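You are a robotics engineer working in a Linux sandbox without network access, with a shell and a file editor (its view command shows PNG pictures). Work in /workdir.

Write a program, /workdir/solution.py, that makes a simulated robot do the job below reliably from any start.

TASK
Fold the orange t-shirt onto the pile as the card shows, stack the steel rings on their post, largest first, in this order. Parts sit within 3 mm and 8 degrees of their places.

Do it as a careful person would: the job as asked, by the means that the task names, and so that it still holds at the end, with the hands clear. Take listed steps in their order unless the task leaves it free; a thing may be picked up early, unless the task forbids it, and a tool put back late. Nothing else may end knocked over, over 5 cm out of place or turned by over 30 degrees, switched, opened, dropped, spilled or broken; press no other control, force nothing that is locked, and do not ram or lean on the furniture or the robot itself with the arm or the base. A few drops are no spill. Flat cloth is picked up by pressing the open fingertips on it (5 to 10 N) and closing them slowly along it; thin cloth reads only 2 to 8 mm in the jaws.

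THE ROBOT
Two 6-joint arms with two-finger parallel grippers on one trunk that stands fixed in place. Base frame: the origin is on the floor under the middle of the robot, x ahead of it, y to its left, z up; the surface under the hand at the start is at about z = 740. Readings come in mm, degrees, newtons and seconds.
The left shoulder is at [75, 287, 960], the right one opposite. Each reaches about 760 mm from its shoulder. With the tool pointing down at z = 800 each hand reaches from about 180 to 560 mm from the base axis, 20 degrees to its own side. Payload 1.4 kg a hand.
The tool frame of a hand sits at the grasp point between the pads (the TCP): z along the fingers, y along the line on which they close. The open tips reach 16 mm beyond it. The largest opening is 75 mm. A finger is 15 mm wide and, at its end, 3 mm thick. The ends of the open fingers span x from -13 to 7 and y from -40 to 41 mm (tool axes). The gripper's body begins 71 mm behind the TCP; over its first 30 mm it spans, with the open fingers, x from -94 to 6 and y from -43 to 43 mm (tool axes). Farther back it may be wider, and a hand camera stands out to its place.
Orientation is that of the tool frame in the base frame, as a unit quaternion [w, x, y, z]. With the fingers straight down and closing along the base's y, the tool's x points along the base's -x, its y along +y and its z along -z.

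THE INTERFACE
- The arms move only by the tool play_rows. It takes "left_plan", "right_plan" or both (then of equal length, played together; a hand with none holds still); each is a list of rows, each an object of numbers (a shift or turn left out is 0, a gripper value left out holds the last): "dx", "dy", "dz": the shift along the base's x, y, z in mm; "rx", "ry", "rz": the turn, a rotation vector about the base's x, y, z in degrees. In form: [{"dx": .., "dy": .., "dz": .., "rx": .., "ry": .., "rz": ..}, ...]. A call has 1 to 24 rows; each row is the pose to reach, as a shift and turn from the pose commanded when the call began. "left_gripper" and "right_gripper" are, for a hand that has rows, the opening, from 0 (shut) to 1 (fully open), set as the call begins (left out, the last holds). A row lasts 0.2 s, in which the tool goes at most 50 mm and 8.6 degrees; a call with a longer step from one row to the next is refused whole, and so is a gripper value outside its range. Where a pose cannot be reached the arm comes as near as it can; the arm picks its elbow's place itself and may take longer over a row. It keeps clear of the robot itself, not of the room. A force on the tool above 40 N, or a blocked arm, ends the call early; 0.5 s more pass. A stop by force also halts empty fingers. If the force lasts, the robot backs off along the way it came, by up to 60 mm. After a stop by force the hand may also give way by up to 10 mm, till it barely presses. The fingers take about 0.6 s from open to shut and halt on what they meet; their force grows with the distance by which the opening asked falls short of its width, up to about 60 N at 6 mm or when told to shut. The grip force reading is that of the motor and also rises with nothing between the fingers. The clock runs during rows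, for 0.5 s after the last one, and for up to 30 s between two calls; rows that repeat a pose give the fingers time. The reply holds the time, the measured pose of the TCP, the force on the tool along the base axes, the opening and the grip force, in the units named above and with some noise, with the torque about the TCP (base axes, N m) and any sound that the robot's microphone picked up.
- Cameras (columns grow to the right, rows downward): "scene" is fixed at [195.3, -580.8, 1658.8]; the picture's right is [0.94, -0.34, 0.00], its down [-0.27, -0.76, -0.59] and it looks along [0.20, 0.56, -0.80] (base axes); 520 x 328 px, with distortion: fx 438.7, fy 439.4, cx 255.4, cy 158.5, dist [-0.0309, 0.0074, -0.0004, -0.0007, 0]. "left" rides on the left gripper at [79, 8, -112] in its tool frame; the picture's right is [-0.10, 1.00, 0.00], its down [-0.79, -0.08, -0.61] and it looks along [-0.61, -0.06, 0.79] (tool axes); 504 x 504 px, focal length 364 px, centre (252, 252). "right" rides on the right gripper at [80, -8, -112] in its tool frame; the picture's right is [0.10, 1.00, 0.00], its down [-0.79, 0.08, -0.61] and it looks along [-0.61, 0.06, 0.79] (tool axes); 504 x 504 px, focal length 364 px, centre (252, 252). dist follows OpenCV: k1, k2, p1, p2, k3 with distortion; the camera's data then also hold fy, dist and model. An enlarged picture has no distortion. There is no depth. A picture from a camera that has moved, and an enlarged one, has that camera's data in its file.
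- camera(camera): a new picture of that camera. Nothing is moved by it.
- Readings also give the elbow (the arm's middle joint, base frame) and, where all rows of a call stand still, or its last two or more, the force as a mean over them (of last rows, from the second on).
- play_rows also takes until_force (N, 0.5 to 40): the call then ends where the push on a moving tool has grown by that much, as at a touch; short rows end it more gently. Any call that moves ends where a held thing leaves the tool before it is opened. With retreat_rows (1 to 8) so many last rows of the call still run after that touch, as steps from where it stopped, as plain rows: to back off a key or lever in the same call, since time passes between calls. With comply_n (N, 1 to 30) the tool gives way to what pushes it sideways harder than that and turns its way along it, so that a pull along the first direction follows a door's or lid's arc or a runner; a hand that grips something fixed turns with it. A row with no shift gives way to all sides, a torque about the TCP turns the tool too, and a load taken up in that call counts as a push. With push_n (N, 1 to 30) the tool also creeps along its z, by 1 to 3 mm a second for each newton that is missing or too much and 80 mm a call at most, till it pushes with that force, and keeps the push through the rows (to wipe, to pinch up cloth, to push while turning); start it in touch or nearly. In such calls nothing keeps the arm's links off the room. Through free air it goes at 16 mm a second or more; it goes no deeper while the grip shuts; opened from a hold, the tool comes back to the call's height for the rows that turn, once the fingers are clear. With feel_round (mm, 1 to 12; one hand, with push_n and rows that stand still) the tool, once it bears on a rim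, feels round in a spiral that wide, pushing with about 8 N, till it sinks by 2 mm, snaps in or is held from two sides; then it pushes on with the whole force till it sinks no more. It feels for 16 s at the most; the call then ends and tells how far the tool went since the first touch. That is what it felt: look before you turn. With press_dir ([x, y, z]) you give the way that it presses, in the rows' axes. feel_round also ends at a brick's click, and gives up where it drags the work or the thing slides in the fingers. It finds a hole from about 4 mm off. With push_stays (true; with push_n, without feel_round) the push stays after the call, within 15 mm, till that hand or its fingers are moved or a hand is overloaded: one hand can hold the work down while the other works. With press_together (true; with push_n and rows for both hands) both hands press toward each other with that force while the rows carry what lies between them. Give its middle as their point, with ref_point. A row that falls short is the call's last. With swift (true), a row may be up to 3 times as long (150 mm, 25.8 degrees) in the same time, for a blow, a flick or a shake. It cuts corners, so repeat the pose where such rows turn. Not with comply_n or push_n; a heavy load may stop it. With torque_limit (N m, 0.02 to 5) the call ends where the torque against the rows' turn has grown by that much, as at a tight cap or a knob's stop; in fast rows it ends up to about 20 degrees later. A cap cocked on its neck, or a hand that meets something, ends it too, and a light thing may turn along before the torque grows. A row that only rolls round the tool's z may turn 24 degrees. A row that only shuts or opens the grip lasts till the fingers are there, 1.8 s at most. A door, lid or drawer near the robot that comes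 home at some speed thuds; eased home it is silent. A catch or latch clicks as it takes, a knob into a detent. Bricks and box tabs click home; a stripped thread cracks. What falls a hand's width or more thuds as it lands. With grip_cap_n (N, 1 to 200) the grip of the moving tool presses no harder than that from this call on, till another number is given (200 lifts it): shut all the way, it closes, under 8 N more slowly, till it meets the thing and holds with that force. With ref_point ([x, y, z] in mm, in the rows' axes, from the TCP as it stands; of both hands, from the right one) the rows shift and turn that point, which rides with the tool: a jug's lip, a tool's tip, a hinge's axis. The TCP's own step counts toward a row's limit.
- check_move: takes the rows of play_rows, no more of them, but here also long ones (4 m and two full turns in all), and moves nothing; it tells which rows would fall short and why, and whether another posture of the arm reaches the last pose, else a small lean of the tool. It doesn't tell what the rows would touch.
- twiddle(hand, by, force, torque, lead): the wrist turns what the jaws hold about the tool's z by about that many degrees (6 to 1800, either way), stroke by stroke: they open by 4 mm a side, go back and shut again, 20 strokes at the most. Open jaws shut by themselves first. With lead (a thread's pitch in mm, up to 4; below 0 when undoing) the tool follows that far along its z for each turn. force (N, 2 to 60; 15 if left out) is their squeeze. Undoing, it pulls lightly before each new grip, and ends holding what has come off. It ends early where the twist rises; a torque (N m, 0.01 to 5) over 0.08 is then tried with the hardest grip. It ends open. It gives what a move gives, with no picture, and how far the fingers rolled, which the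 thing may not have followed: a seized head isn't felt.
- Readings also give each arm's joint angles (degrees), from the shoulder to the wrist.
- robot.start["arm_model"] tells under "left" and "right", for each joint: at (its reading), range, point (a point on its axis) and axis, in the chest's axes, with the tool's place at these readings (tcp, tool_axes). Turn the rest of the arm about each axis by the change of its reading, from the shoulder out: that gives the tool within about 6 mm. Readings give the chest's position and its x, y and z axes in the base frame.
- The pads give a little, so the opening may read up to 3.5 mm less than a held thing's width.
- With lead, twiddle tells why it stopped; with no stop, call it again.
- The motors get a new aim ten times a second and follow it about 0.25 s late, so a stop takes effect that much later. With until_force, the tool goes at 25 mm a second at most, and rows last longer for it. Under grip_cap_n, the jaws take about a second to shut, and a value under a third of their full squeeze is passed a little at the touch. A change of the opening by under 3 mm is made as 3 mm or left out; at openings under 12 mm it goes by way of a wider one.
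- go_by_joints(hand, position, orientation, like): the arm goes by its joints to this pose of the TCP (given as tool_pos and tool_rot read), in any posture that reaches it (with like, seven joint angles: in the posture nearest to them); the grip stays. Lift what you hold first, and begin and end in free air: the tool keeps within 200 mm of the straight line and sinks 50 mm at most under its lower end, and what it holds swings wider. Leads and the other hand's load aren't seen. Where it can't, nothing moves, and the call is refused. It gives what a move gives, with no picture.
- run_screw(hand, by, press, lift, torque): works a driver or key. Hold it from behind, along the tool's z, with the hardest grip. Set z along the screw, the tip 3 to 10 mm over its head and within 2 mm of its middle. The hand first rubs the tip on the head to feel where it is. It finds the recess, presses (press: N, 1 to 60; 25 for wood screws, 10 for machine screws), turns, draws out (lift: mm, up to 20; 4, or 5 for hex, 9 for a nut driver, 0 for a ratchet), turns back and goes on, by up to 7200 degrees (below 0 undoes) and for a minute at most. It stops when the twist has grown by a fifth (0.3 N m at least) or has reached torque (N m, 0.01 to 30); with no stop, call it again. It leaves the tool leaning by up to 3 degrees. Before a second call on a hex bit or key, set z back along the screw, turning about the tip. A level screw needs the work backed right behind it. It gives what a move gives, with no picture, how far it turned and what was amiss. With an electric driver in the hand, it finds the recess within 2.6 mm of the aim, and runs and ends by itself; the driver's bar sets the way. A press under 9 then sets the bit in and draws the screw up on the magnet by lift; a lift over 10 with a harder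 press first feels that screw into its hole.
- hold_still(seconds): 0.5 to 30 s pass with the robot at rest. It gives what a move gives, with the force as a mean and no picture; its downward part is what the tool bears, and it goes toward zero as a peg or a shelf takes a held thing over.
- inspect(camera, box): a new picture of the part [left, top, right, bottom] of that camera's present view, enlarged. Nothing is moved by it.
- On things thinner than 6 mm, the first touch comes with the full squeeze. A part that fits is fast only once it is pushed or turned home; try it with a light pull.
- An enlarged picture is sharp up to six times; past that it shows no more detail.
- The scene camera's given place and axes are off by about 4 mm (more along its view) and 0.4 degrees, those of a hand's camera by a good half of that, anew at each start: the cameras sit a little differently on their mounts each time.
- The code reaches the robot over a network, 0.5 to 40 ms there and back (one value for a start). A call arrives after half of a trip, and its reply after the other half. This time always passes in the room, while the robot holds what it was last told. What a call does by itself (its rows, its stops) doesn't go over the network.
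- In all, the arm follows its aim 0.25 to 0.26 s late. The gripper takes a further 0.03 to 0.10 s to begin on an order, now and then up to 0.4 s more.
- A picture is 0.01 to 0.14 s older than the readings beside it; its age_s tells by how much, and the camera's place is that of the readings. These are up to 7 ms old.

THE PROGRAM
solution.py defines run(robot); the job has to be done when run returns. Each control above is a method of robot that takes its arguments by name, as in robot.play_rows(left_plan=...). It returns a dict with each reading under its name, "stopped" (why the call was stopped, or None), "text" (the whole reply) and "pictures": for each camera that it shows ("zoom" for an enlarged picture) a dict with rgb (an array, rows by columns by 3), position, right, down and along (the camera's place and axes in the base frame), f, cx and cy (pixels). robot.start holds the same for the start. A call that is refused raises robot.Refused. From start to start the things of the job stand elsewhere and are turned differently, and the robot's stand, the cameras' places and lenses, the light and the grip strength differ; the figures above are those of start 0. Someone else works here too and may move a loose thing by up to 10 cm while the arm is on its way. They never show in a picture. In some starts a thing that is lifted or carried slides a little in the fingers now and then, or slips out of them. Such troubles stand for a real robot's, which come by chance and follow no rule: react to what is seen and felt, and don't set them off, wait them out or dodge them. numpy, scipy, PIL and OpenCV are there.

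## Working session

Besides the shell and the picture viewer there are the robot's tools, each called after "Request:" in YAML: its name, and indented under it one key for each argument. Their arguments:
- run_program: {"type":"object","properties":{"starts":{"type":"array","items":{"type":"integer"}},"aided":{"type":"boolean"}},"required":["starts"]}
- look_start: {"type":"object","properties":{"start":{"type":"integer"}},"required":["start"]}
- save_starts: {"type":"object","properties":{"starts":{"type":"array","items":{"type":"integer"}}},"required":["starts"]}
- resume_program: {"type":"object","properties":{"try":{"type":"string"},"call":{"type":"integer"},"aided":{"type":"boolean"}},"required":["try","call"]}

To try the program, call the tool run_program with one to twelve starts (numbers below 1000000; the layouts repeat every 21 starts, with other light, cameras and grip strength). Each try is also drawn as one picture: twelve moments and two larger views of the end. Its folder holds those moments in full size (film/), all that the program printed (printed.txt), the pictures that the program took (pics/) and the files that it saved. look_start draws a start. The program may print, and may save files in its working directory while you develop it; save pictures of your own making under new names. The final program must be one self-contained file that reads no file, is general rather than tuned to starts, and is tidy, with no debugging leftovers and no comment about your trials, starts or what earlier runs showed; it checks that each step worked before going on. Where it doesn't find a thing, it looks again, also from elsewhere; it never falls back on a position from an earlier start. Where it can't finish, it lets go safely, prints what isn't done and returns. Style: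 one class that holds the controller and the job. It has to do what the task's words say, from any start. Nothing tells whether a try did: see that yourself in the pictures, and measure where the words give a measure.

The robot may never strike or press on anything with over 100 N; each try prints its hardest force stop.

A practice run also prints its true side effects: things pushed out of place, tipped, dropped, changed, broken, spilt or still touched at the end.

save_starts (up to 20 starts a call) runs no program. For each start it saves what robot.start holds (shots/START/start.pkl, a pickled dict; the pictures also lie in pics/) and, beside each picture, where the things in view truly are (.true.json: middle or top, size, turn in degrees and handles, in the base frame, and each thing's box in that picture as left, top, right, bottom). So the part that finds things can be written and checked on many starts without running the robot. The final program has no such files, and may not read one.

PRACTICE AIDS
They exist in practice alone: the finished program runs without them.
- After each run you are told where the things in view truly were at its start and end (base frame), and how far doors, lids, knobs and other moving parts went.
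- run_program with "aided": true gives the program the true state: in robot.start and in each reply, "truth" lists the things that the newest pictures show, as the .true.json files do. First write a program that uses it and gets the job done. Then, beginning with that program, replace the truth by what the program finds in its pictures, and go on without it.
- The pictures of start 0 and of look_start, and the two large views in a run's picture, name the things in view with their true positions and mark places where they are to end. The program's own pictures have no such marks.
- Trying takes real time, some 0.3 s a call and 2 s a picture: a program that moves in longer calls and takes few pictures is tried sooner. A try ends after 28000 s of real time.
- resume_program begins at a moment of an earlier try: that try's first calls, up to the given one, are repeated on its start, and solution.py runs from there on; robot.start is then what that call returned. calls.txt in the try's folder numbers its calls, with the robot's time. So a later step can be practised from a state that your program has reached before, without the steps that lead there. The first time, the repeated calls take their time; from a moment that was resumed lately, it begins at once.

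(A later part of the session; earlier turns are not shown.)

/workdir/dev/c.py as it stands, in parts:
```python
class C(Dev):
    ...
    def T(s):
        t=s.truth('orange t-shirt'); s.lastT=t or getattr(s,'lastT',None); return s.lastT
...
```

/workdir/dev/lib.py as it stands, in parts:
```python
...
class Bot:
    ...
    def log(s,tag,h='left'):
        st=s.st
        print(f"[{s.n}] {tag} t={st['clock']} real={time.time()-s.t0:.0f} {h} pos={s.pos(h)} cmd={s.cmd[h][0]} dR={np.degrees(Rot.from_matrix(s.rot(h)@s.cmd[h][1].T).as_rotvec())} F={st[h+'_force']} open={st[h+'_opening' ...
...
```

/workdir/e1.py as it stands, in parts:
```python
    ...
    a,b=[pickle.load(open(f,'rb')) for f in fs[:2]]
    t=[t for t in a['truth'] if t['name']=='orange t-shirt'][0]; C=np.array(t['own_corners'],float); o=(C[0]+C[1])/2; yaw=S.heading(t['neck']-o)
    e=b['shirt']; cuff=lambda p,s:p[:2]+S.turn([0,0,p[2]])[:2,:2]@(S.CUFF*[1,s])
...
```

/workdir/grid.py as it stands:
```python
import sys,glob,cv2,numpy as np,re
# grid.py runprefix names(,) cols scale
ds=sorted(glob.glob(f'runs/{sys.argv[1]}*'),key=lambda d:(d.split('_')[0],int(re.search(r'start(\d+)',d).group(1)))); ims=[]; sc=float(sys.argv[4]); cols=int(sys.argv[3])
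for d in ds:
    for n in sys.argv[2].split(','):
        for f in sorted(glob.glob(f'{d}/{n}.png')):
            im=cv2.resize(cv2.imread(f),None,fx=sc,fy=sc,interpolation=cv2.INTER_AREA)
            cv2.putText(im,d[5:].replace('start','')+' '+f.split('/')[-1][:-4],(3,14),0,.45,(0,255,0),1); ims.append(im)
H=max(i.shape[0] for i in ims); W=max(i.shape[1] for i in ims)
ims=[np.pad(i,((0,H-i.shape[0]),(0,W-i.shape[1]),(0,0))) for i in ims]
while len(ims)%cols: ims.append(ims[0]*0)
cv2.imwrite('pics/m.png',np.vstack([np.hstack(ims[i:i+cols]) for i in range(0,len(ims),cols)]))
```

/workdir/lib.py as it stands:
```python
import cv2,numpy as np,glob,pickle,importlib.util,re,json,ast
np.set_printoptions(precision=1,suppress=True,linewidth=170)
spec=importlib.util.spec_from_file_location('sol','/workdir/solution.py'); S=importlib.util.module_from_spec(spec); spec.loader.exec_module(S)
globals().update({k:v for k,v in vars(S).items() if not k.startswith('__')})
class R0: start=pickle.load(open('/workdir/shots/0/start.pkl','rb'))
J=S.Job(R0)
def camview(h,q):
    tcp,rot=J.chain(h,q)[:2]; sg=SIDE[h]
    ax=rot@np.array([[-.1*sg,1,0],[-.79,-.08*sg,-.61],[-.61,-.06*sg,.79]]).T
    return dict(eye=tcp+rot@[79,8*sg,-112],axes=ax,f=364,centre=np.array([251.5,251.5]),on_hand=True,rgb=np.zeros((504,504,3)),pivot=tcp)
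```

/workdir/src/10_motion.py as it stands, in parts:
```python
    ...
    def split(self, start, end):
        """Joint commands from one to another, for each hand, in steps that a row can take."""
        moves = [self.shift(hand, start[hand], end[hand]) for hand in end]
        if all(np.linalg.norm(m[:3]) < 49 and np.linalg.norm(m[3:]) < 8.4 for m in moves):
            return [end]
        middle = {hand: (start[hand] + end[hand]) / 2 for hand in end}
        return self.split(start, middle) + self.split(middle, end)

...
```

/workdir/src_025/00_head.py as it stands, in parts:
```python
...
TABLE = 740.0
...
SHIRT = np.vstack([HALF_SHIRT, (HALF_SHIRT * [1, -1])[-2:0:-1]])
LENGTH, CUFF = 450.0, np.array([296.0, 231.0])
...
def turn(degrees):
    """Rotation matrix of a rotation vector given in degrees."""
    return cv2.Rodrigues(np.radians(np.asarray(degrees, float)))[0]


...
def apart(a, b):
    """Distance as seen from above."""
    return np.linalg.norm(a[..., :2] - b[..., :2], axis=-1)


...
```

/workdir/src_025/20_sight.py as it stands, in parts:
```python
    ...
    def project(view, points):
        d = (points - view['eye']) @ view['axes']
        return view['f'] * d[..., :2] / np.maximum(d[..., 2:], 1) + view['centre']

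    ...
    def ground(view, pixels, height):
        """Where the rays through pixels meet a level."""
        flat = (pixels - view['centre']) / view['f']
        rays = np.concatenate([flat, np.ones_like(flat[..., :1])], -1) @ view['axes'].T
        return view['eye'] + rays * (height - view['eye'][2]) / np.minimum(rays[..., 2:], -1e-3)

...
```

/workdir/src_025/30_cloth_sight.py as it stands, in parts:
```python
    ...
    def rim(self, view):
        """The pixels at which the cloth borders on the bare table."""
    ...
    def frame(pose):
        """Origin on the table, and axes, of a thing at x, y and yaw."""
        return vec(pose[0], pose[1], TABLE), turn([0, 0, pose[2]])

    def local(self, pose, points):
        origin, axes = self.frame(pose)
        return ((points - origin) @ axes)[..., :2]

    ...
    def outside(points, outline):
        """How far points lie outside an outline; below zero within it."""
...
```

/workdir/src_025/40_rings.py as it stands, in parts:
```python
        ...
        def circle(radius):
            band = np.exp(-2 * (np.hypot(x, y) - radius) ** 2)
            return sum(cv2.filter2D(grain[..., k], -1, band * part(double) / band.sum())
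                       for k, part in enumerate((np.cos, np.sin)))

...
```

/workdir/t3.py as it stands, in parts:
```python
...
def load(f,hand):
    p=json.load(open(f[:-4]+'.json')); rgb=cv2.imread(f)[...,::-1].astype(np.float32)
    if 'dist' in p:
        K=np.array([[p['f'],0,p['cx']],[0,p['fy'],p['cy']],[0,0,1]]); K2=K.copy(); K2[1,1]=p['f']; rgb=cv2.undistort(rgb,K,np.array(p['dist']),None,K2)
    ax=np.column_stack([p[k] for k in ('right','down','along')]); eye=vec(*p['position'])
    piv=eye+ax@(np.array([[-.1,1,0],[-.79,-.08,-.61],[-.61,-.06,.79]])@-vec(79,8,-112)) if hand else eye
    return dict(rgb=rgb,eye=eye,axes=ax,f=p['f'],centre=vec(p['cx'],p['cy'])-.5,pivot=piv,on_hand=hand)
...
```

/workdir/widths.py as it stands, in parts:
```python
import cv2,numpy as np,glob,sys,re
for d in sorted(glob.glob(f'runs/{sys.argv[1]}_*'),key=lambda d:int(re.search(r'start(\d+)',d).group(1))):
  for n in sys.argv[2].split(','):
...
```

```bash
cd /workdir; python3 grid.py 027 res 4 1.0; cat runs/027_start1327/log.txt; ls runs/027_start1327; nproc; free -g
```

```text
{'e': 99, 'lean': 30, 'bulge': 20, 'arch': 47, 't1': 30, 'x': 325, 'hem': (38, 3, -2, 4), 'slide': 1, 'short': 62, 'rise': 20, 'top': (40, 5, -4, 4), 'drag': 30, 'dip': 5, 'low': 32, 'open': 75}
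pile [ 341. -236.    3.]
o0 [[228, -4, 2], [203, 328, 2], [542, 440, 3], [580, -64, 3], [648, 195, 2]] top 8.0
  edge 5.6  [12] down t=23.2 rt=55 | [529.8 -37.  749.5] e[ 2.7  0.1 -0.2] z[ 0.4 -0.2] Fz5.1 o29.9
  [14] shut t=25.9 rt=94 | [533.8 -19.2 750.2] e[0.4 4.4 0.7] z[ 0.4 -0.2] Fz3.8 o2.7
  [15] laid t=29.5 rt=158 | [527.  188.5 753.5] e[-2.5  1.9  0.5] z[ 0.  -0.5] Fz1.6 o2.4
  turned -1 [296. 231.] True [[9, -75, 7], [4, 165, 2], [352, 248, 2], [353, 15, 22], [431, 0, 2]] top 40.0
o1 [[226, 88, 7], [204, 328, 2], [545, 435, 2], [563, 202, 22], [642, 192, 2]] top 40.0
  shirt [208.3 163.9   2.8] fold [100, 95, 90, 85, 77]
  edge 5.0  [26] down t=42.6 rt=238 | [499.2 397.3 740.8] e[ 0.1 -1.4  2.8] z[ 0. -0.] Fz7.9 o29.9
  [28] shut t=44.3 rt=269 | [505.8 383.6 741. ] e[-1.2 -2.4  1. ] z[-0. -0.] Fz5.3 o4.1
  [29] laid t=48.2 rt=327 | [530.4 174.8 762.2] e[ 3.2 -2.6  3.2] z[0.2 0.4] Fz1.5 o3.7
  turned 1 [296. 231.] True [[14, -75, 7], [19, 72, 8], [358, -20, 44], [355, 5, 16], [433, 8, 2]] top 48.0
o2 [[226, 89, 7], [224, 237, 8], [566, 161, 44], [563, 187, 16], [641, 193, 2]] top 48.0
  box [426.1 175.5   5.2] [429.7 183.3] ends [-220.7  224.3] L [93, 93, 0, 0, 91] R [92, 92, 93, 94, 87]
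  [39] down t=66.6 rt=411 | [437.9 175.9 744.5] e[-1.3 -0.8 -3. ] z[-0. -0.] Fz9.0 o74.5
  shoved (array([439.2, 176.7, 740. ]), array([462. , 160.8, 740. ]))
o3 [[259, 79, 7], [263, 227, 8], [601, 142, 44], [601, 167, 16], [679, 173, 2]] top 47.0
  box [464.2 158.3   3.6] [431.  183.8] ends [-221.3  225.6] L [93, 92, 0, 92, 93] R [91, 93, 94, 95, 86]
CHECK hem 44
  corner [ 5.  69.9]  corner [-10.  -49.9]  [54] down t=94.7 rt=530 | [266.3 214.2 746.6] e[-0.3 -1.6  2.4] z[ 0.1 -0.5] Fz14.6 o37.7 | [260.9  94.7 754.4] e[ 1.7 -0.6  2.2] z[0.  0.5] Fz6.4 o37.7
  corner [11.  71.9]  corner [ -2.  -57.9]  [60] shut t=97.5 rt=592 | [294.4 215.1 748.2] e[ 8.9 -1.9  1.9] z[ 0.1 -0.5] Fz6.5 o4.1 | [283.7  98.  755.1] e[5.6 1.5 1.3] z[0.  0.5] Fz4.3 o3.7
  held [[50.0, 32.0], [67.0, -49.0], [4.0, 11.0]] [[36, -56, 7], [51, 77, 8], [351, -24, 44], [351, 0, 16], [430, 0, 2]] top 47.0
  [63] carried t=100.4 rt=665 | [ 291.9  216.7 1025.9] e[ 1.3 -0.2 -0.7] z[ 0.4 -0.5] Fz-1.9 o4.1 | [ 299.8  103.2 1034.2] e[ 1.6  6.3 -0.2] z[0.3 0.5] Fz-0.8 o3.7
  [64] carried t=103.9 rt=747 | [409.1 224.3 804. ] e[ 2.8  0.  -1.7] z[-0.3 -0.5] Fz0.9 o3.7 | [416.8 103.1 812.5] e[ 2.8 -1.1 -0.9] z[-0.1  0.5] Fz-0.5 o3.4
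  corner [55.  76.9]  corner [ 15.  -54.9]  [67] carried t=106.0 rt=814 | [480.1 230.6 772.7] e[ 3.3 -2.8  5.1] z[-0.3 -0.6] Fz-0.5 o3.7 | [478.8 110.3 784.7] e[5.9 3.7 9.3] z[-0.1  0.7] Fz0.8 o3.4
  [67] laid t=106.0 rt=814 | [480.1 230.6 772.7] e[ 3.3 -2.8  5.1] z[-0.3 -0.6] Fz-0.5 o3.7 | [478.8 110.3 784.7] e[5.9 3.7 9.3] z[-0.1  0.7] Fz0.8 o3.4
  laid [[226, -52, 35], [239, 83, 30], [200, -21, 16], [195, 4, 14], [271, 3, 2]] top 53.0
  freed [[266, -44, 17], [249, 86, 26], [200, -22, 19], [196, 4, 15], [272, 2, 2]] top 47.0
o4 [[518, 117, 17], [493, 247, 26], [451, 135, 19], [445, 162, 15], [521, 164, 2]] top 47.0
  box [418.1 164.1   5.9] [204.4 185.7] ends [-105.3  113.9] L [98, 92, 0, 0, 0] R [94, 94, 96, 95, 93]
  [82] down t=128.2 rt=935 | [414.6 164.1 746.3] e[-3.5 -0.  -4.5] z[-0. -0.] Fz10.5 o75.1
  shoved (array([418.1, 164.1, 740. ]), array([325., 215., 740.]), np.float64(186.0505280679554), 10)
o5 [[210, 284, 18], [221, 153, 25], [277, 258, 14], [278, 233, 13], [204, 250, 2]] top 47.0
  box [300.5 230.3  -6.5] [204.8 185.8] ends [-109.   106.3] L [93, 94, 96, 95, 91] R [98, 94, 92, 92, 95]
CHECK turn 87
  turn (array([404.9, 218.4,  -6.5]), np.float64(213.0064554589415), np.float64(92.90330923102532))
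  corner [-8.  65.9]  corner [-10.  -52.9]  [96] down t=152.7 rt=1288 | [388.6 288.4 745.9] e[-0.   1.9  2.1] z[-0.1 -0.5] Fz7.5 o40.1 | [374.7 167.8 757.1] e[ 1.5 -0.9  0.8] z[-0.   0.5] Fz6.8 o39.4
  corner [-9.  65.9]  corner [-13.  -67.9]  [101] down t=156.7 rt=1381 | [387.5 287.5 747.4] e[-1.1  1.  -0.5] z[-0.1 -0.5] Fz5.2 o40.1 | [369.4 150.5 753.6] e[-2.  -3.4 -4.4] z[-0.   0.5] Fz6.6 o39.4
  [105] shut t=159.4 rt=1492 | [376.5 287.6 749. ] e[-4.2  0.2  2.2] z[-0.1 -0.5] Fz4.0 o7.5 | [359.7 155.4 756.2] e[-3.9  0.6  2.2] z[-0.   0.5] Fz3.8 o5.4
  held [[-36.0, -38.0], [66.0, -68.0], [4.0, 10.0]] [[-196, 47, 18], [-174, -83, 25], [-128, 26, 15], [-125, 1, 13], [-199, 11, 2]] top 42.0
  [108] carried t=161.0 rt=1547 | [365.6 290.1 816.1] e[ 0.8 -0.9  0.4] z[-0.1 -0.5] Fz-1.7 o7.1 | [347.5 153.7 822.1] e[-0.1 -1.   0.3] z[-0.   0.5] Fz-1.2 o5.4
  lifted [[-189, 52, 17], [-169, -75, 24], [-120, 32, 14], [-117, 7, 12], [-191, 19, 2]] top 102.0
  [111] carried t=163.6 rt=1623 | [ 307.4  300.3 1004.2] e[0.1 2.8 1.2] z[ 0.4 -0.5] Fz1.2 o6.8 | [285.2 166.1 995.3] e[-6.5  5.  -7.7] z[0.5 0.4] Fz-2.0 o5.4
  [114] carried t=168.6 rt=1717 | [ 479.8 -158.2  998.7] e[-1.9  1.7 -4.3] z[ 0.4 -0.6] Fz-2.1 o6.8 | [ 484.7 -297.9  999.5] e[-4.2 -0.9 -3.5] z[0.4 0.5] Fz-1.5 o5.4
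  hang [[128, 59, 66], [111, -45, 78], [125, 29, 124], [143, -8, 137], [151, 13, 61]] top 277.0
  [118] carried t=174.0 rt=1860 | [ 272.  -171.2  818.4] e[ 5.  -0.1  4.4] z[ 0.2 -0.7] Fz2.3 o6.8 | [ 277.8 -307.   815.2] e[3.6 1.3 1.2] z[0.2 0.5] Fz1.7 o5.4
  [118] laid t=174.0 rt=1860 | [ 272.  -171.2  818.4] e[ 5.  -0.1  4.4] z[ 0.2 -0.7] Fz2.3 o6.8 | [ 277.8 -307.   815.2] e[3.6 1.3 1.2] z[0.2 0.5] Fz1.7 o5.4
  laid [[101, 68, 48], [67, -45, 46], [43, 30, 50], [42, -1, 61], [107, 19, 44]] top 97.0
  freed [[103, 67, 49], [67, -45, 46], [43, 30, 50], [42, -1, 60], [109, 18, 43]] top 86.0
RESULT rect [[-79, 97], [-91, -80], [108, -72], [96, 108]] own [[103, 67, 49], [67, -45, 46], [43, 30, 50], [42, -1, 60], [109, 18, 43]] top 86.0
calls.txt
ck_hem.pkl
ck_turn.pkl
film
film.png
h0.png
h2.png
h3.png
hang.png
hp.png
log.txt
o0.png
o1.png
o2.png
o3.png
o4.png
o5.png
pics
printed.txt
res.png
side.png
solution.py
t0.png
t1.png
t2.png
t3.png
tl.png
tm.png
tp.png
v001_p0right.pkl
v002_scene.pkl
v003_left.pkl
v004_left.pkl
v005_left.pkl
v006_left.pkl
v007_left.pkl
v008_left.pkl
v009_hleft.pkl
v010_hright.pkl
v011_hleft.pkl
v012_hright.pkl
v013_hleft.pkl
v014_hright.pkl
v015_left.pkl
v016_left.pkl
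v017_tleft.pkl
v018_tright.pkl
v019_tleft.pkl
v020_tright.pkl
v021_tscene.pkl
v022_resright.pkl
2
               total        used        free      shared  buff/cache   available
Mem:               3           0           3           0           0           3
Swap:              0           0           0
```

View /workdir/pics/m.png

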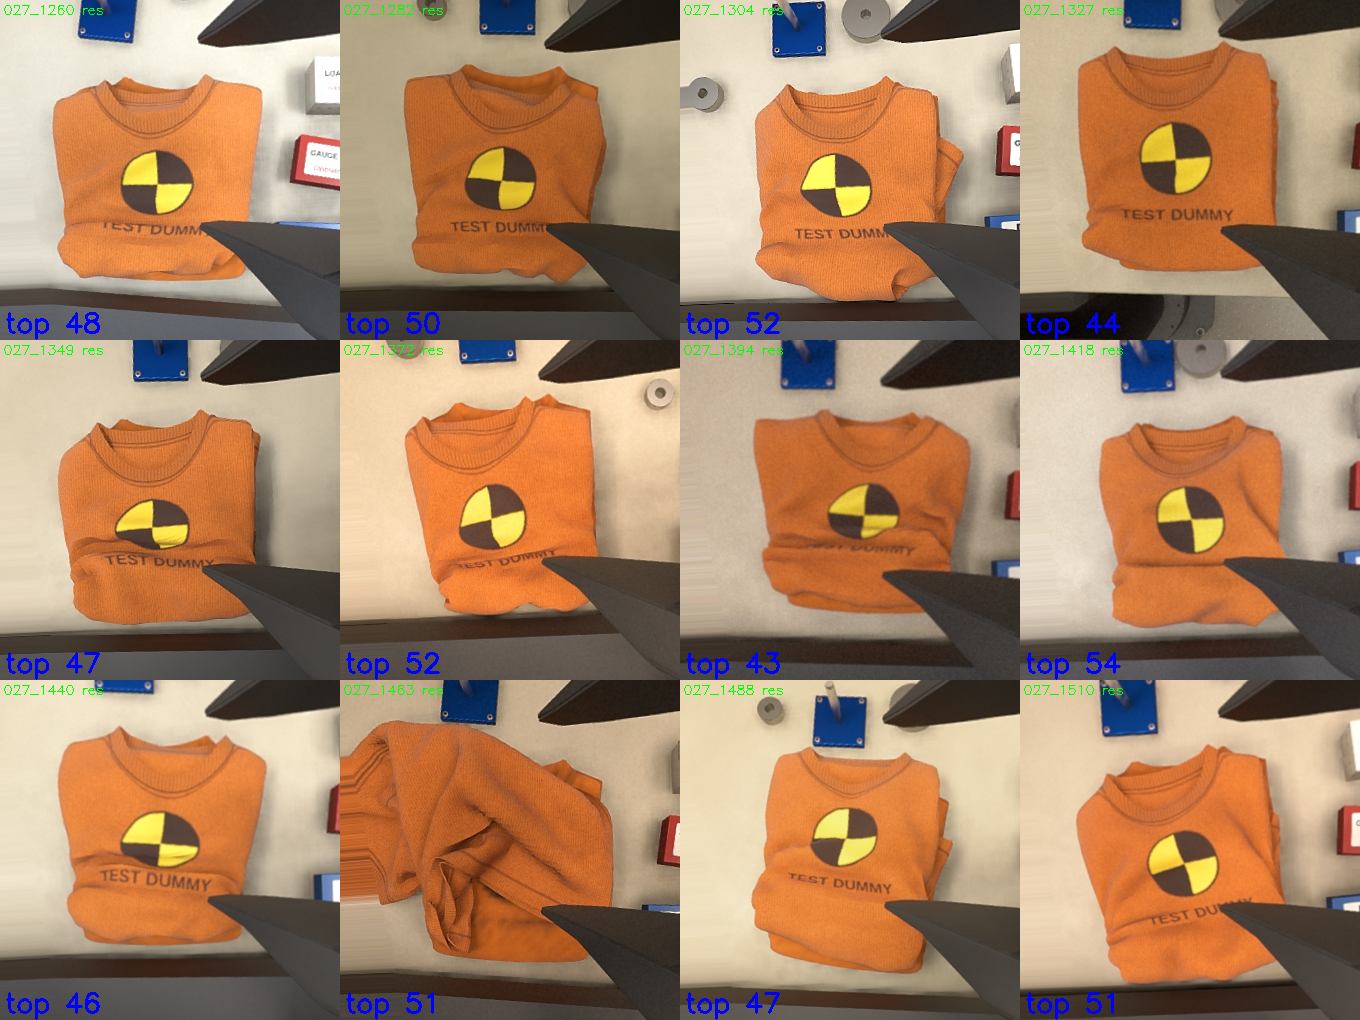

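```bash
cd /workdir; python3 grid.py 027_start1[23][068] t1,t2,t3,hang 4 0.62; python3 -c "
import cv2;print(cv2.imread('/workdir/pics/m.png').shape)"; grep -h -E "^pile|  turn |held|  hang|laid \[|RESULT" runs/027_*/log.txt | grep -v "held \[\[[0-9]" | cut -c1-200
```

```text
(1227, 1288, 3)
pile [ 288. -175.    3.]
  laid [[157, -80, 44], [163, 57, 36], [132, -51, 14], [156, -1, 11], [218, -23, 2]] top 60.0
  turn (array([407. , 234.9,   3.9]), np.float64(211.26620861321337), np.float64(93.17985063677895))
  held [[-31.0, -48.0], [68.0, -76.0], [0.0, 7.0]] [[-192, 77, 14], [-202, -68, 20], [-105, 37, 16], [-131, -14, 11], [-193, 6, 2]] top 51.0
  hang [[94, 67, 71], [104, -50, 60], [112, 21, 130], [127, -12, 144], [127, -4, 82]] top 280.0
  laid [[88, 79, 46], [71, -56, 58], [49, 26, 58], [38, -2, 55], [83, 13, 46]] top 94.0
RESULT rect [[-105, 72], [-77, -71], [89, -94], [73, 117]] own [[89, 80, 46], [74, -56, 56], [49, 26, 57], [39, -2, 54], [84, 13, 43]] top 90.0
pile [292. -92.  -1.]
  laid [[183, -63, 29], [190, 64, 33], [167, -36, 17], [179, 2, 14], [242, -6, 2]] top 55.0
  turn (array([450.9, 207.3,   0.5]), np.float64(221.8470698495263), np.float64(93.75223465807208))
  held [[-47.0, -67.0], [63.0, -61.0], [4.0, 10.0]] [[-202, 27, 20], [-165, -90, 22], [-123, 26, 21], [-143, -14, 12], [-204, 3, 2]] top 55.0
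  hang [[104, 60, 76], [82, -60, 75], [95, -13, 120], [126, -16, 133], [124, 5, 79]] top 277.0
  laid [[77, 63, 60], [50, -71, 52], [48, -25, 62], [33, -18, 71], [74, 2, 49]] top 106.0
RESULT rect [[-112, -59], [65, -88], [80, 100], [-101, 90]] own [[80, 62, 58], [52, -72, 51], [49, -25, 60], [35, -18, 70], [76, 0, 45]] top 92.0
pile [ 288. -162.    4.]
  laid [[186, -70, 40], [187, 55, 33], [193, -32, 19], [174, -19, 11], [247, -7, 2]] top 58.0
  turn (array([453.2, 215.9,   0.4]), np.float64(229.62753043789394), np.float64(95.79796062487691))
  held [[-40.0, -47.0], [60.0, -77.0], [7.0, 5.0]] [[-196, 41, 8], [-166, -87, 32], [-146, 11, 18], [-131, 6, 8], [-204, 3, 2]] top 54.0
  hang [[101, 61, 94], [78, -60, 118], [93, 7, 143], [116, 19, 142], [128, 12, 88]] top 298.0
  laid [[67, 69, 53], [46, -63, 43], [31, -2, 47], [46, 29, 55], [91, 19, 43]] top 102.0
RESULT rect [[-91, 91], [-90, -72], [85, -82], [84, 113]] own [[75, 68, 51], [47, -63, 43], [31, -2, 47], [48, 27, 52], [97, 18, 43]] top 94.0
pile [ 341. -236.    3.]
  laid [[226, -52, 35], [239, 83, 30], [200, -21, 16], [195, 4, 14], [271, 3, 2]] top 53.0
  turn (array([404.9, 218.4,  -6.5]), np.float64(213.0064554589415), np.float64(92.90330923102532))
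  held [[-36.0, -38.0], [66.0, -68.0], [4.0, 10.0]] [[-196, 47, 18], [-174, -83, 25], [-128, 26, 15], [-125, 1, 13], [-199, 11, 2]] top 42.0
  hang [[128, 59, 66], [111, -45, 78], [125, 29, 124], [143, -8, 137], [151, 13, 61]] top 277.0
  laid [[101, 68, 48], [67, -45, 46], [43, 30, 50], [42, -1, 61], [107, 19, 44]] top 97.0
RESULT rect [[-79, 97], [-91, -80], [108, -72], [96, 108]] own [[103, 67, 49], [67, -45, 46], [43, 30, 50], [42, -1, 60], [109, 18, 43]] top 86.0
pile [285. -98.   2.]
  laid [[176, -72, 38], [179, 91, 29], [157, -37, 9], [148, 55, 4], [236, 3, 2]] top 55.0
  turn (array([422.4, 218.7,   5.8]), np.float64(221.56252376348607), np.float64(95.11082123253988))
STOP 105 stopped in row 1 (left hand): the held thing left the tool; the commanded pose is now the measured one
  held [[-59.0, -49.0], [70.0, -83.0], [3.0, 2.0]] [[-210, 78, 15], [-189, -81, 23], [-125, 44, 11], [-118, -50, 5], [-203, 0, 2]] top 50.0
  hang [[115, 91, 93], [112, -60, 95], [110, 40, 156], [153, -30, 159], [144, 11, 84]] top 288.0
  laid [[75, 105, 30], [86, -58, 48], [18, 43, 46], [31, -25, 54], [88, 16, 44]] top 101.0
RESULT rect [[-89, 88], [-96, -80], [73, -95], [67, 114]] own [[76, 105, 31], [86, -57, 46], [18, 43, 47], [31, -25, 53], [89, 16, 43]] top 89.0
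pile [ 287. -106.    2.]
  laid [[183, 0, 50], [195, 74, 33], [169, -38, 9], [193, -7, 10], [252, -6, 2]] top 56.0
  turn (array([442.8, 224.6,   4.1]), np.float64(223.68365572904193), np.float64(89.29152678966928))
  held [[-65.0, -79.0], [55.0, -59.0], [3.0, 9.0]] [[-215, 4, 4], [-155, -105, 29], [-139, 45, 10], [-169, 15, 10], [-223, 19, 2]] top 57.0
  hang [[119, 30, 74], [108, -51, 95], [126, 46, 136], [136, 18, 120], [136, 32, 78]] top 281.0
  laid [[71, 37, 44], [43, -68, 48], [22, 45, 53], [44, 17, 58], [83, 28, 46]] top 111.0
RESULT rect [[-102, 74], [-97, -80], [81, -82], [71, 105]] own [[72, 37, 43], [46, -69, 47], [22, 45, 53], [45, 17, 57], [85, 29, 44]] top 94.0
pile [ 297. -151.    0.]
  laid [[180, -77, 30], [191, 71, 35], [163, -39, 18], [174, 7, 10], [246, -2, 2]] top 50.0
  turn (array([407. , 231.1,   4.6]), np.float64(224.03706039742707), np.float64(97.25354481726855))
  held [[-35.0, -44.0], [80.0, -55.0], [1.0, 9.0]] [[-188, 70, 24], [-178, -77, 22], [-115, 36, 21], [-133, -11, 6], [-199, -3, 2]] top 53.0
  hang [[89, 67, 92], [96, -41, 89], [121, 15, 156], [131, -21, 142], [117, -21, 87]] top 295.0
  laid [[70, 69, 43], [66, -41, 57], [31, 11, 46], [53, -8, 61], [81, -15, 45]] top 92.0
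RESULT rect [[-77, -80], [79, -112], [89, 102], [-76, 81]] own [[79, 64, 43], [76, -45, 53], [38, 7, 46], [63, -12, 55], [90, -17, 44]] top 85.0
pile [ 293. -240.    2.]
  laid [[189, -69, 40], [195, 68, 31], [169, -49, 9], [165, -22, 13], [250, -4, 2]] top 56.0
  turn (array([428.5, 226.4,  -3. ]), np.float64(224.89502062540384), np.float64(94.09391601158954))
  held [[-46.0, -55.0], [67.0, -64.0], [4.0, 10.0]] [[-193, 60, 24], [-174, -76, 21], [-130, 45, 10], [-126, 18, 12], [-209, 0, 2]] top 60.0
  hang [[96, 55, 104], [89, -41, 107], [109, 30, 147], [112, 5, 155], [124, -11, 77]] top 295.0
  laid [[56, 66, 43], [49, -43, 53], [25, 21, 47], [24, -3, 52], [89, 3, 43]] top 118.0
RESULT rect [[-95, 81], [-97, -82], [72, -91], [84, 93]] own [[56, 67, 43], [49, -42, 52], [25, 21, 47], [23, -3, 51], [89, 2, 43]] top 96.0
pile [ 284. -126.    0.]
  laid [[199, -52, 27], [207, 79, 31], [183, -10, 10], [200, 21, 15], [259, 25, 2]] top 54.0
  turn (array([408.2, 211.9,  -3.3]), np.float64(228.54107706371502), np.float64(88.95338313320981))
  held [[-49.0, -57.0], [62.0, -42.0], [5.0, 12.0]] [[-179, 50, 22], [-175, -82, 30], [-133, 25, 15], [-153, -7, 14], [-207, -7, 2]] top 56.0
  hang [[91, 38, 99], [100, -48, 77], [118, 24, 139], [126, -15, 136], [124, -8, 79]] top 285.0
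  laid [[77, 33, 43], [75, -58, 52], [45, 12, 56], [50, -25, 56], [88, -12, 46]] top 97.0
RESULT rect [[-87, -78], [78, -108], [88, 88], [-85, 77]] own [[78, 33, 43], [78, -58, 46], [46, 12, 55], [52, -24, 54], [90, -12, 43]] top 88.0
pile [ 290. -202.    1.]
  laid [[-28, -96, 7], [19, 146, 2], [283, 199, 1], [313, -49, 18], [395, -38, 2]] top 40.0
  held None [[-28, -96, 7], [19, 146, 2], [283, 199, 1], [313, -49, 18], [395, -38, 2]] top 40.0
  turn (array([434.4, 238.3,  10.5]), np.float64(205.80199625798645), np.float64(105.66571835999353))
  held [[-35.0, -59.0], [92.0, -77.0], [6.0, 7.0]] [[-11, 72, 16], [-51, -91, 14], [-97, -165, 1], [-279, -35, 16], [-317, -99, -5]] top 49.0
  hang [[152, 59, 295], [138, -88, 257], [120, 92, 1], [53, 151, 17], [-12, 185, 2]] top 295.0
  laid [[-49, 58, 105], [-57, -91, 80], [121, 96, 2], [52, 150, 15], [-12, 185, 2]] top 105.0
RESULT rect [[-77, -85], [41, -99], [134, 170], [14, 234]] own [[-101, 35, 52], [-73, -91, 60], [121, 96, 1], [51, 151, 15], [-12, 185, 2]] top 93.0
pile [ 295. -117.   -6.]
  laid [[180, -72, 33], [194, 63, 27], [188, -34, 11], [161, 54, 9], [250, -13, 2]] top 49.0
  turn (array([418.5, 202.4,  -9.5]), np.float64(230.4727068568099), np.float64(92.28160879937133))
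  held [[-54.0, -45.0], [76.0, -68.0], [2.0, 2.0]] [[-204, 68, 17], [-163, -61, 20], [-159, 35, 11], [-125, -50, 10], [-214, 13, 2]] top 50.0
  hang [[122, 58, 95], [117, -60, 141], [118, 23, 134], [152, -26, 151], [152, 8, 72]] top 296.0
  laid [[91, 89, 49], [34, -60, 52], [48, 22, 47], [45, -24, 59], [118, 24, 38]] top 101.0
RESULT rect [[-80, 82], [-95, -74], [122, -71], [105, 106]] own [[97, 84, 42], [36, -60, 51], [49, 22, 47], [48, -25, 56], [122, 19, 31]] top 89.0
pile [ 305. -255.    6.]
  laid [[199, -64, 35], [213, 79, 27], [179, -44, 5], [141, 0, 6], [253, 0, 2]] top 50.0
  turn (array([449.7, 209.2,  -0.5]), np.float64(231.39891242403706), np.float64(96.89113308538148))
  held [[-53.0, -44.0], [71.0, -77.0], [6.0, 7.0]] [[-197, 62, 16], [-177, -79, 23], [-144, 48, 6], [-105, 6, 8], [-213, 1, 2]] top 49.0
  hang [[107, 55, 117], [99, -36, 109], [105, 28, 127], [134, -14, 167], [134, 10, 82]] top 296.0
  laid [[50, 72, 55], [42, -44, 50], [39, 16, 48], [13, -8, 61], [88, 21, 43]] top 106.0
RESULT rect [[-114, 84], [-106, -85], [85, -80], [60, 118]] own [[51, 71, 53], [43, -43, 49], [39, 16, 48], [14, -7, 60], [88, 21, 43]] top 93.0
```

View /workdir/pics/m.png

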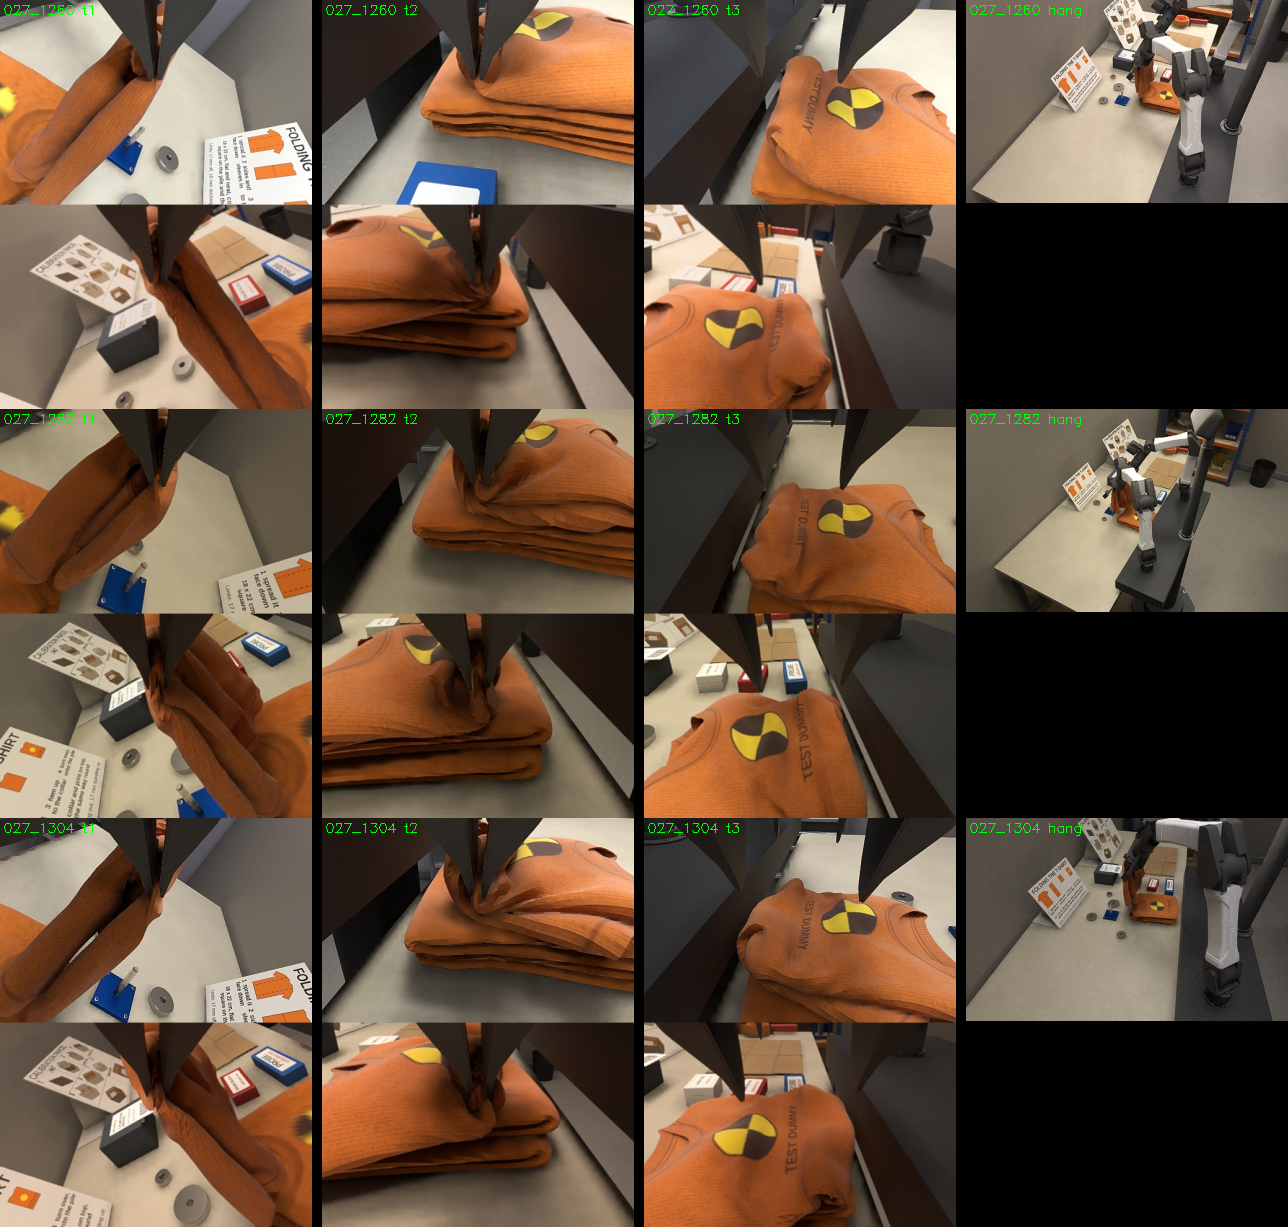

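```bash
cd /workdir; cat > s1.py <<'E'
from lib import *
import sys
ims=[]
for d in sorted(glob.glob(f'runs/{sys.argv[1]}_*')):
    for f in sorted(glob.glob(d+'/v00[3-7]_left.pkl')):
        v=pickle.load(open(f,'rb'))
        if v['eye'][2]>1000: continue
        im=v['rgb'][...,::-1].copy(); o,ax=J.frame(v['shirt'])
        P=o+np.c_[SHIRT,3+0*SHIRT[:,0]]@ax.T
        P=np.vstack([np.linspace(a,b,20) for a,b in zip(P,np.roll(P,-1,0))]); ok=(P-v['eye'])@v['axes'][:,2]>30
        for p in J.project(v,P[ok]): cv2.circle(im,(int(p[0]),int(p[1])),2,(255,0,0),-1)
        t=[t for t in v['truth'] if 't-shirt' in t['name'] and 'own_corners' in t]
        if t:
            for p in J.project(v,np.array(t[0]['own_corners'])): cv2.circle(im,(int(p[0]),int(p[1])),6,(0,0,255),2)
        cv2.putText(im,d[-4:],(5,30),0,1,(0,255,0),2)
        ims.append(cv2.resize(im,None,fx=.45,fy=.45,interpolation=cv2.INTER_AREA))
while len(ims)%6: ims.append(ims[0]*0)
cv2.imwrite('pics/m.png',np.vstack([np.hstack(ims[i:i+6]) for i in range(0,len(ims),6)]))
E
python3 s1.py 027; head -12 runs/027_start1463/log.txt
```

```text
{'e': 99, 'lean': 30, 'bulge': 20, 'arch': 47, 't1': 30, 'x': 325, 'hem': (38, 3, -2, 4), 'slide': 0.4, 'short': 62, 'rise': 20, 'top': (40, 5, -4, 4), 'drag': 30, 'dip': 5, 'low': 32, 'open': 50}
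pile [ 290. -202.    1.]
o0 [[189, 40, 2], [167, 373, 2], [507, 481, 3], [540, -23, 3], [611, 235, 2]] top 8.0
  edge -4.0  [13] down t=24.5 rt=57 | [495.6  14.1 739.4] e[-2.5  0.1 -5.9] z[ 0.2 -0.1] Fz4.9 o30.0
  [15] shut t=26.6 rt=91 | [507.2  30.8 739.2] e[2.7 3.3 0.6] z[ 0.2 -0.1] Fz3.6 o4.0
  [16] laid t=30.2 rt=143 | [497.8 227.  755.5] e[ 0.  -2.1  2.5] z[ 0.  -0.5] Fz1.8 o2.3
  turned -1 [296. 231.] True [[5, -85, 7], [-4, 164, 2], [342, 254, 2], [331, 27, 20], [413, 46, 2]] top 39.0
o1 [[190, 122, 7], [164, 371, 2], [505, 482, 2], [508, 255, 20], [589, 279, 2]] top 39.0
  shirt [162.1 192.7  11.3] fold [94, 102, 99, 95, 89]
  edge None  [26] down t=42.2 rt=198 | [417.7 466.  741.9] e[-0.4  1.8 -1.7] z[0. 0.] Fz6.9 o30.0
  [28] shut t=43.8 rt=200 | [423.8 458.3 741.6] e[-4.1  5.6  0.8] z[-0.  0.] Fz5.6 o0.0
  turned 1 [296. 231.] False [[13, -74, 7], [36, 174, 2], [392, 216, 2], [351, -6, 20], [435, 1, 2]] top 39.0
```

View /workdir/pics/m.png

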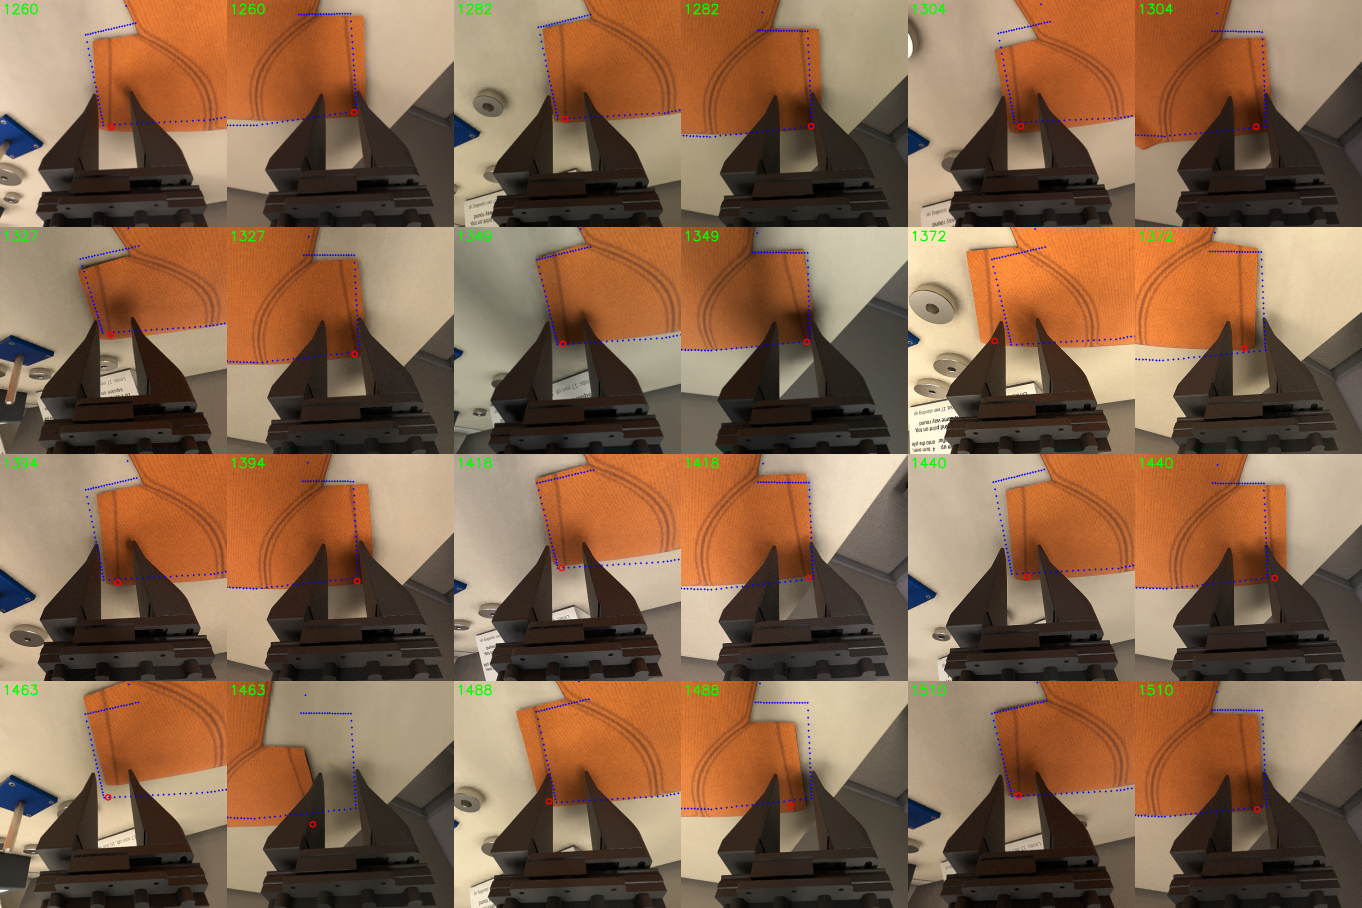

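```bash
cd /workdir; cat > s2.py <<'E'
from lib import *
import sys
def fit_near(view,pose,outline,place,radius=95):
    pts=J.ground(view,J.rim(view),TABLE+3)
    pts=pts[apart(pts,place)<radius][::4]
    rel=J.local(pose,pts); c=J.local(pose,place)
    best=min(((np.minimum(np.abs(J.outside(rel[::3]-(a,b),outline)),10).mean(),a,b) for a in range(-60,61,8) for b in range(-60,61,8)))
    def mis(x):
        return np.r_[J.outside(c+(rel-x[:2]-c)@turn([0,0,x[2]])[:2,:2],outline),x[2]]
    r=least_squares(mis,[*best[1:],0.],loss='cauchy',f_scale=3)
    return r.x,(np.abs(r.fun)<4).mean(),len(pts)
for d in sorted(sum([glob.glob(f'runs/{r}_*') for r in sys.argv[1:]],[])):
    L=open(d+'/log.txt').read(); T=re.findall(r'turned (-?1) \[.*?\] (\w+) (\[\[.*\]\]) top',L); dn=re.findall(r'(down|laid) t=\S+ rt=\S+ \| \[(.*?)\].*?Fz(\S+) o(\S+)',L)
    fs=[f for f in sorted(glob.glob(d+'/v00[1-7]_left.pkl')) if pickle.load(open(f,'rb'))['eye'][2]<1000][:2]
    out=d[5:]
    for i,f in enumerate(fs):
        v=pickle.load(open(f,'rb')); v['rgb']=v['rgb'].astype(np.float32); side=(-1,1)[i]
        o,ax=J.frame(v['shirt']); x,sh,n=fit_near(v,v['shirt'],SHIRT,o+ax@[CUFF[0],side*CUFF[1],0])
        try:
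            t=ast.literal_eval(T[i][2]); out+=f' | {x} {sh:.2f} z{dn[2*i][1].split()[2]} {dn[2*i+1][1].split()[2]} F{dn[2*i+1][2]} tip{t[3-i][:2]} hem{t[i][:2]} neck{t[4][:2]}'
        except Exception as e: out+=f' | {x} {sh:.2f}'
    print(out)
E
python3 s2.py 025 027; head -1 runs/025_start1211/log.txt
```

```text
025_start1008
025_start1030
025_start1052
025_start1075
025_start1097
025_start1120
025_start1142
025_start1165
025_start1188
025_start1211
025_start1236
025_start1258
027_start1260 | [ 4.3 -3.2 -3.8] 1.00 z742. 750.1 F0.3 tip[366, 19] hem[14, -68] neck[433, -1] | [-3.  10.9 -0.5] 1.00 z741.4 758.1 F1.1 tip[355, -15] hem[5, 82] neck[435, 12]
027_start1282 | [-0.  -1.6 -3.6] 1.00 z742.9 750.9 F1.8 tip[358, 20] hem[10, -67] neck[427, 0] | [-5.8  9.   0.1] 1.00 z742. 757.7 F1.3 tip[352, -20] hem[7, 74] neck[426, 5]
027_start1304 | [  8.8 -11.9   2.2] 1.00 z743.7 752.8 F2.0 tip[333, 19] hem[11, -78] neck[421, 19] | [2.5 7.2 0.2] 1.00 z741.1 756.9 F1.3 tip[372, -6] hem[11, 53] neck[422, 15]
027_start1327 | [ 3.  -8.3 -0.7] 0.95 z749.5 753.5 F1.6 tip[353, 15] hem[9, -75] neck[431, 0] | [-0.3  7.4  2. ] 1.00 z740.8 762.2 F1.5 tip[358, -20] hem[19, 72] neck[433, 8]
027_start1349 | [-1.8 -0.1  1.3] 1.00 z743.8 750.8 F1.1 tip[341, 47] hem[2, -84] neck[431, -3] | [-3.1  0.   3.4] 1.00 z743.2 757.3 F1.1 tip[351, -39] hem[6, 83] neck[430, 0]
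027_start1372 | [-21.7 -19.7  -9.9] 0.97 z744.1 750.3 F0.9 tip[359, -6] hem[-4, -16] neck[420, -20] | [ 0.9 -8.9 -7.1] 0.99 z740.8 763.1 F1.1 tip[329, -58] hem[5, 72] neck[409, -35]
027_start1394 | [ 6.3  2.6 -0.6] 0.97 z743.4 749.5 F2.3 tip[367, 27] hem[16, -78] neck[438, 1] | [-4.4 15.7  1.6] 1.00 z741.5 757.3 F0.6 tip[358, -17] hem[14, 73] neck[435, 6]
027_start1418 | [-3.7  0.6  2. ] 0.82 z743.9 753.9 F1.8 tip[342, -13] hem[6, -78] neck[427, 2] | [-6.  -2.8  1.8] 1.00 z742.3 759.1 F1.2 tip[347, -44] hem[6, 74] neck[428, 5]
027_start1440 | [ 9.5  1.7 -1.2] 0.98 z742.5 753.2 F0.9 tip[371, 33] hem[19, -74] neck[430, 10] | [-7.3 19.3  1.5] 1.00 z742.1 757.6 F0.9 tip[353, -22] hem[9, 70] neck[434, 11]
027_start1463 | [-9.8 10.1  4.5] 0.67 z739.4 755.5 F1.8 tip[331, 27] hem[5, -85] neck[413, 46] | [ 44.3 -28.4  -2.2] 1.00 z741.9 741.9 F8.2 tip[392, 216] hem[36, 174] neck[435, 1]
027_start1488 | [-11.7 -14.9  -2.4] 1.00 z743.2 753. F1.3 tip[338, 44] hem[0, -73] neck[431, -21] | [17.3 -2.4 -0.1] 1.00 z743.2 756. F1.4 tip[375, -15] hem[27, 63] neck[434, -11]
027_start1510 | [-2.2  0.1 -1.6] 1.00 z744.4 753.2 F1.7 tip[347, 12] hem[5, -88] neck[425, 19] | [ 5.  -2.6 -1.9] 1.00 z742. 758.2 F0.3 tip[360, -45] hem[16, 72] neck[427, 9]
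{'e': 92, 'lean': 30, 'bulge': 20, 'arch': 47, 't1': 30, 'drag': 10, 'over': 0, 'open': 30, 'x': 320, 'hem': (32, -8, 5, 4), 'short': 58, 'rise': 32, 'top': (68, -16, 7, 5), 'low': 26, 'up': 6}
```

```bash
cd /workdir; python3 grid.py 027 o1,o2 8 0.38; cp pics/m.png pics/m1.png
```

```text
(no output)
```

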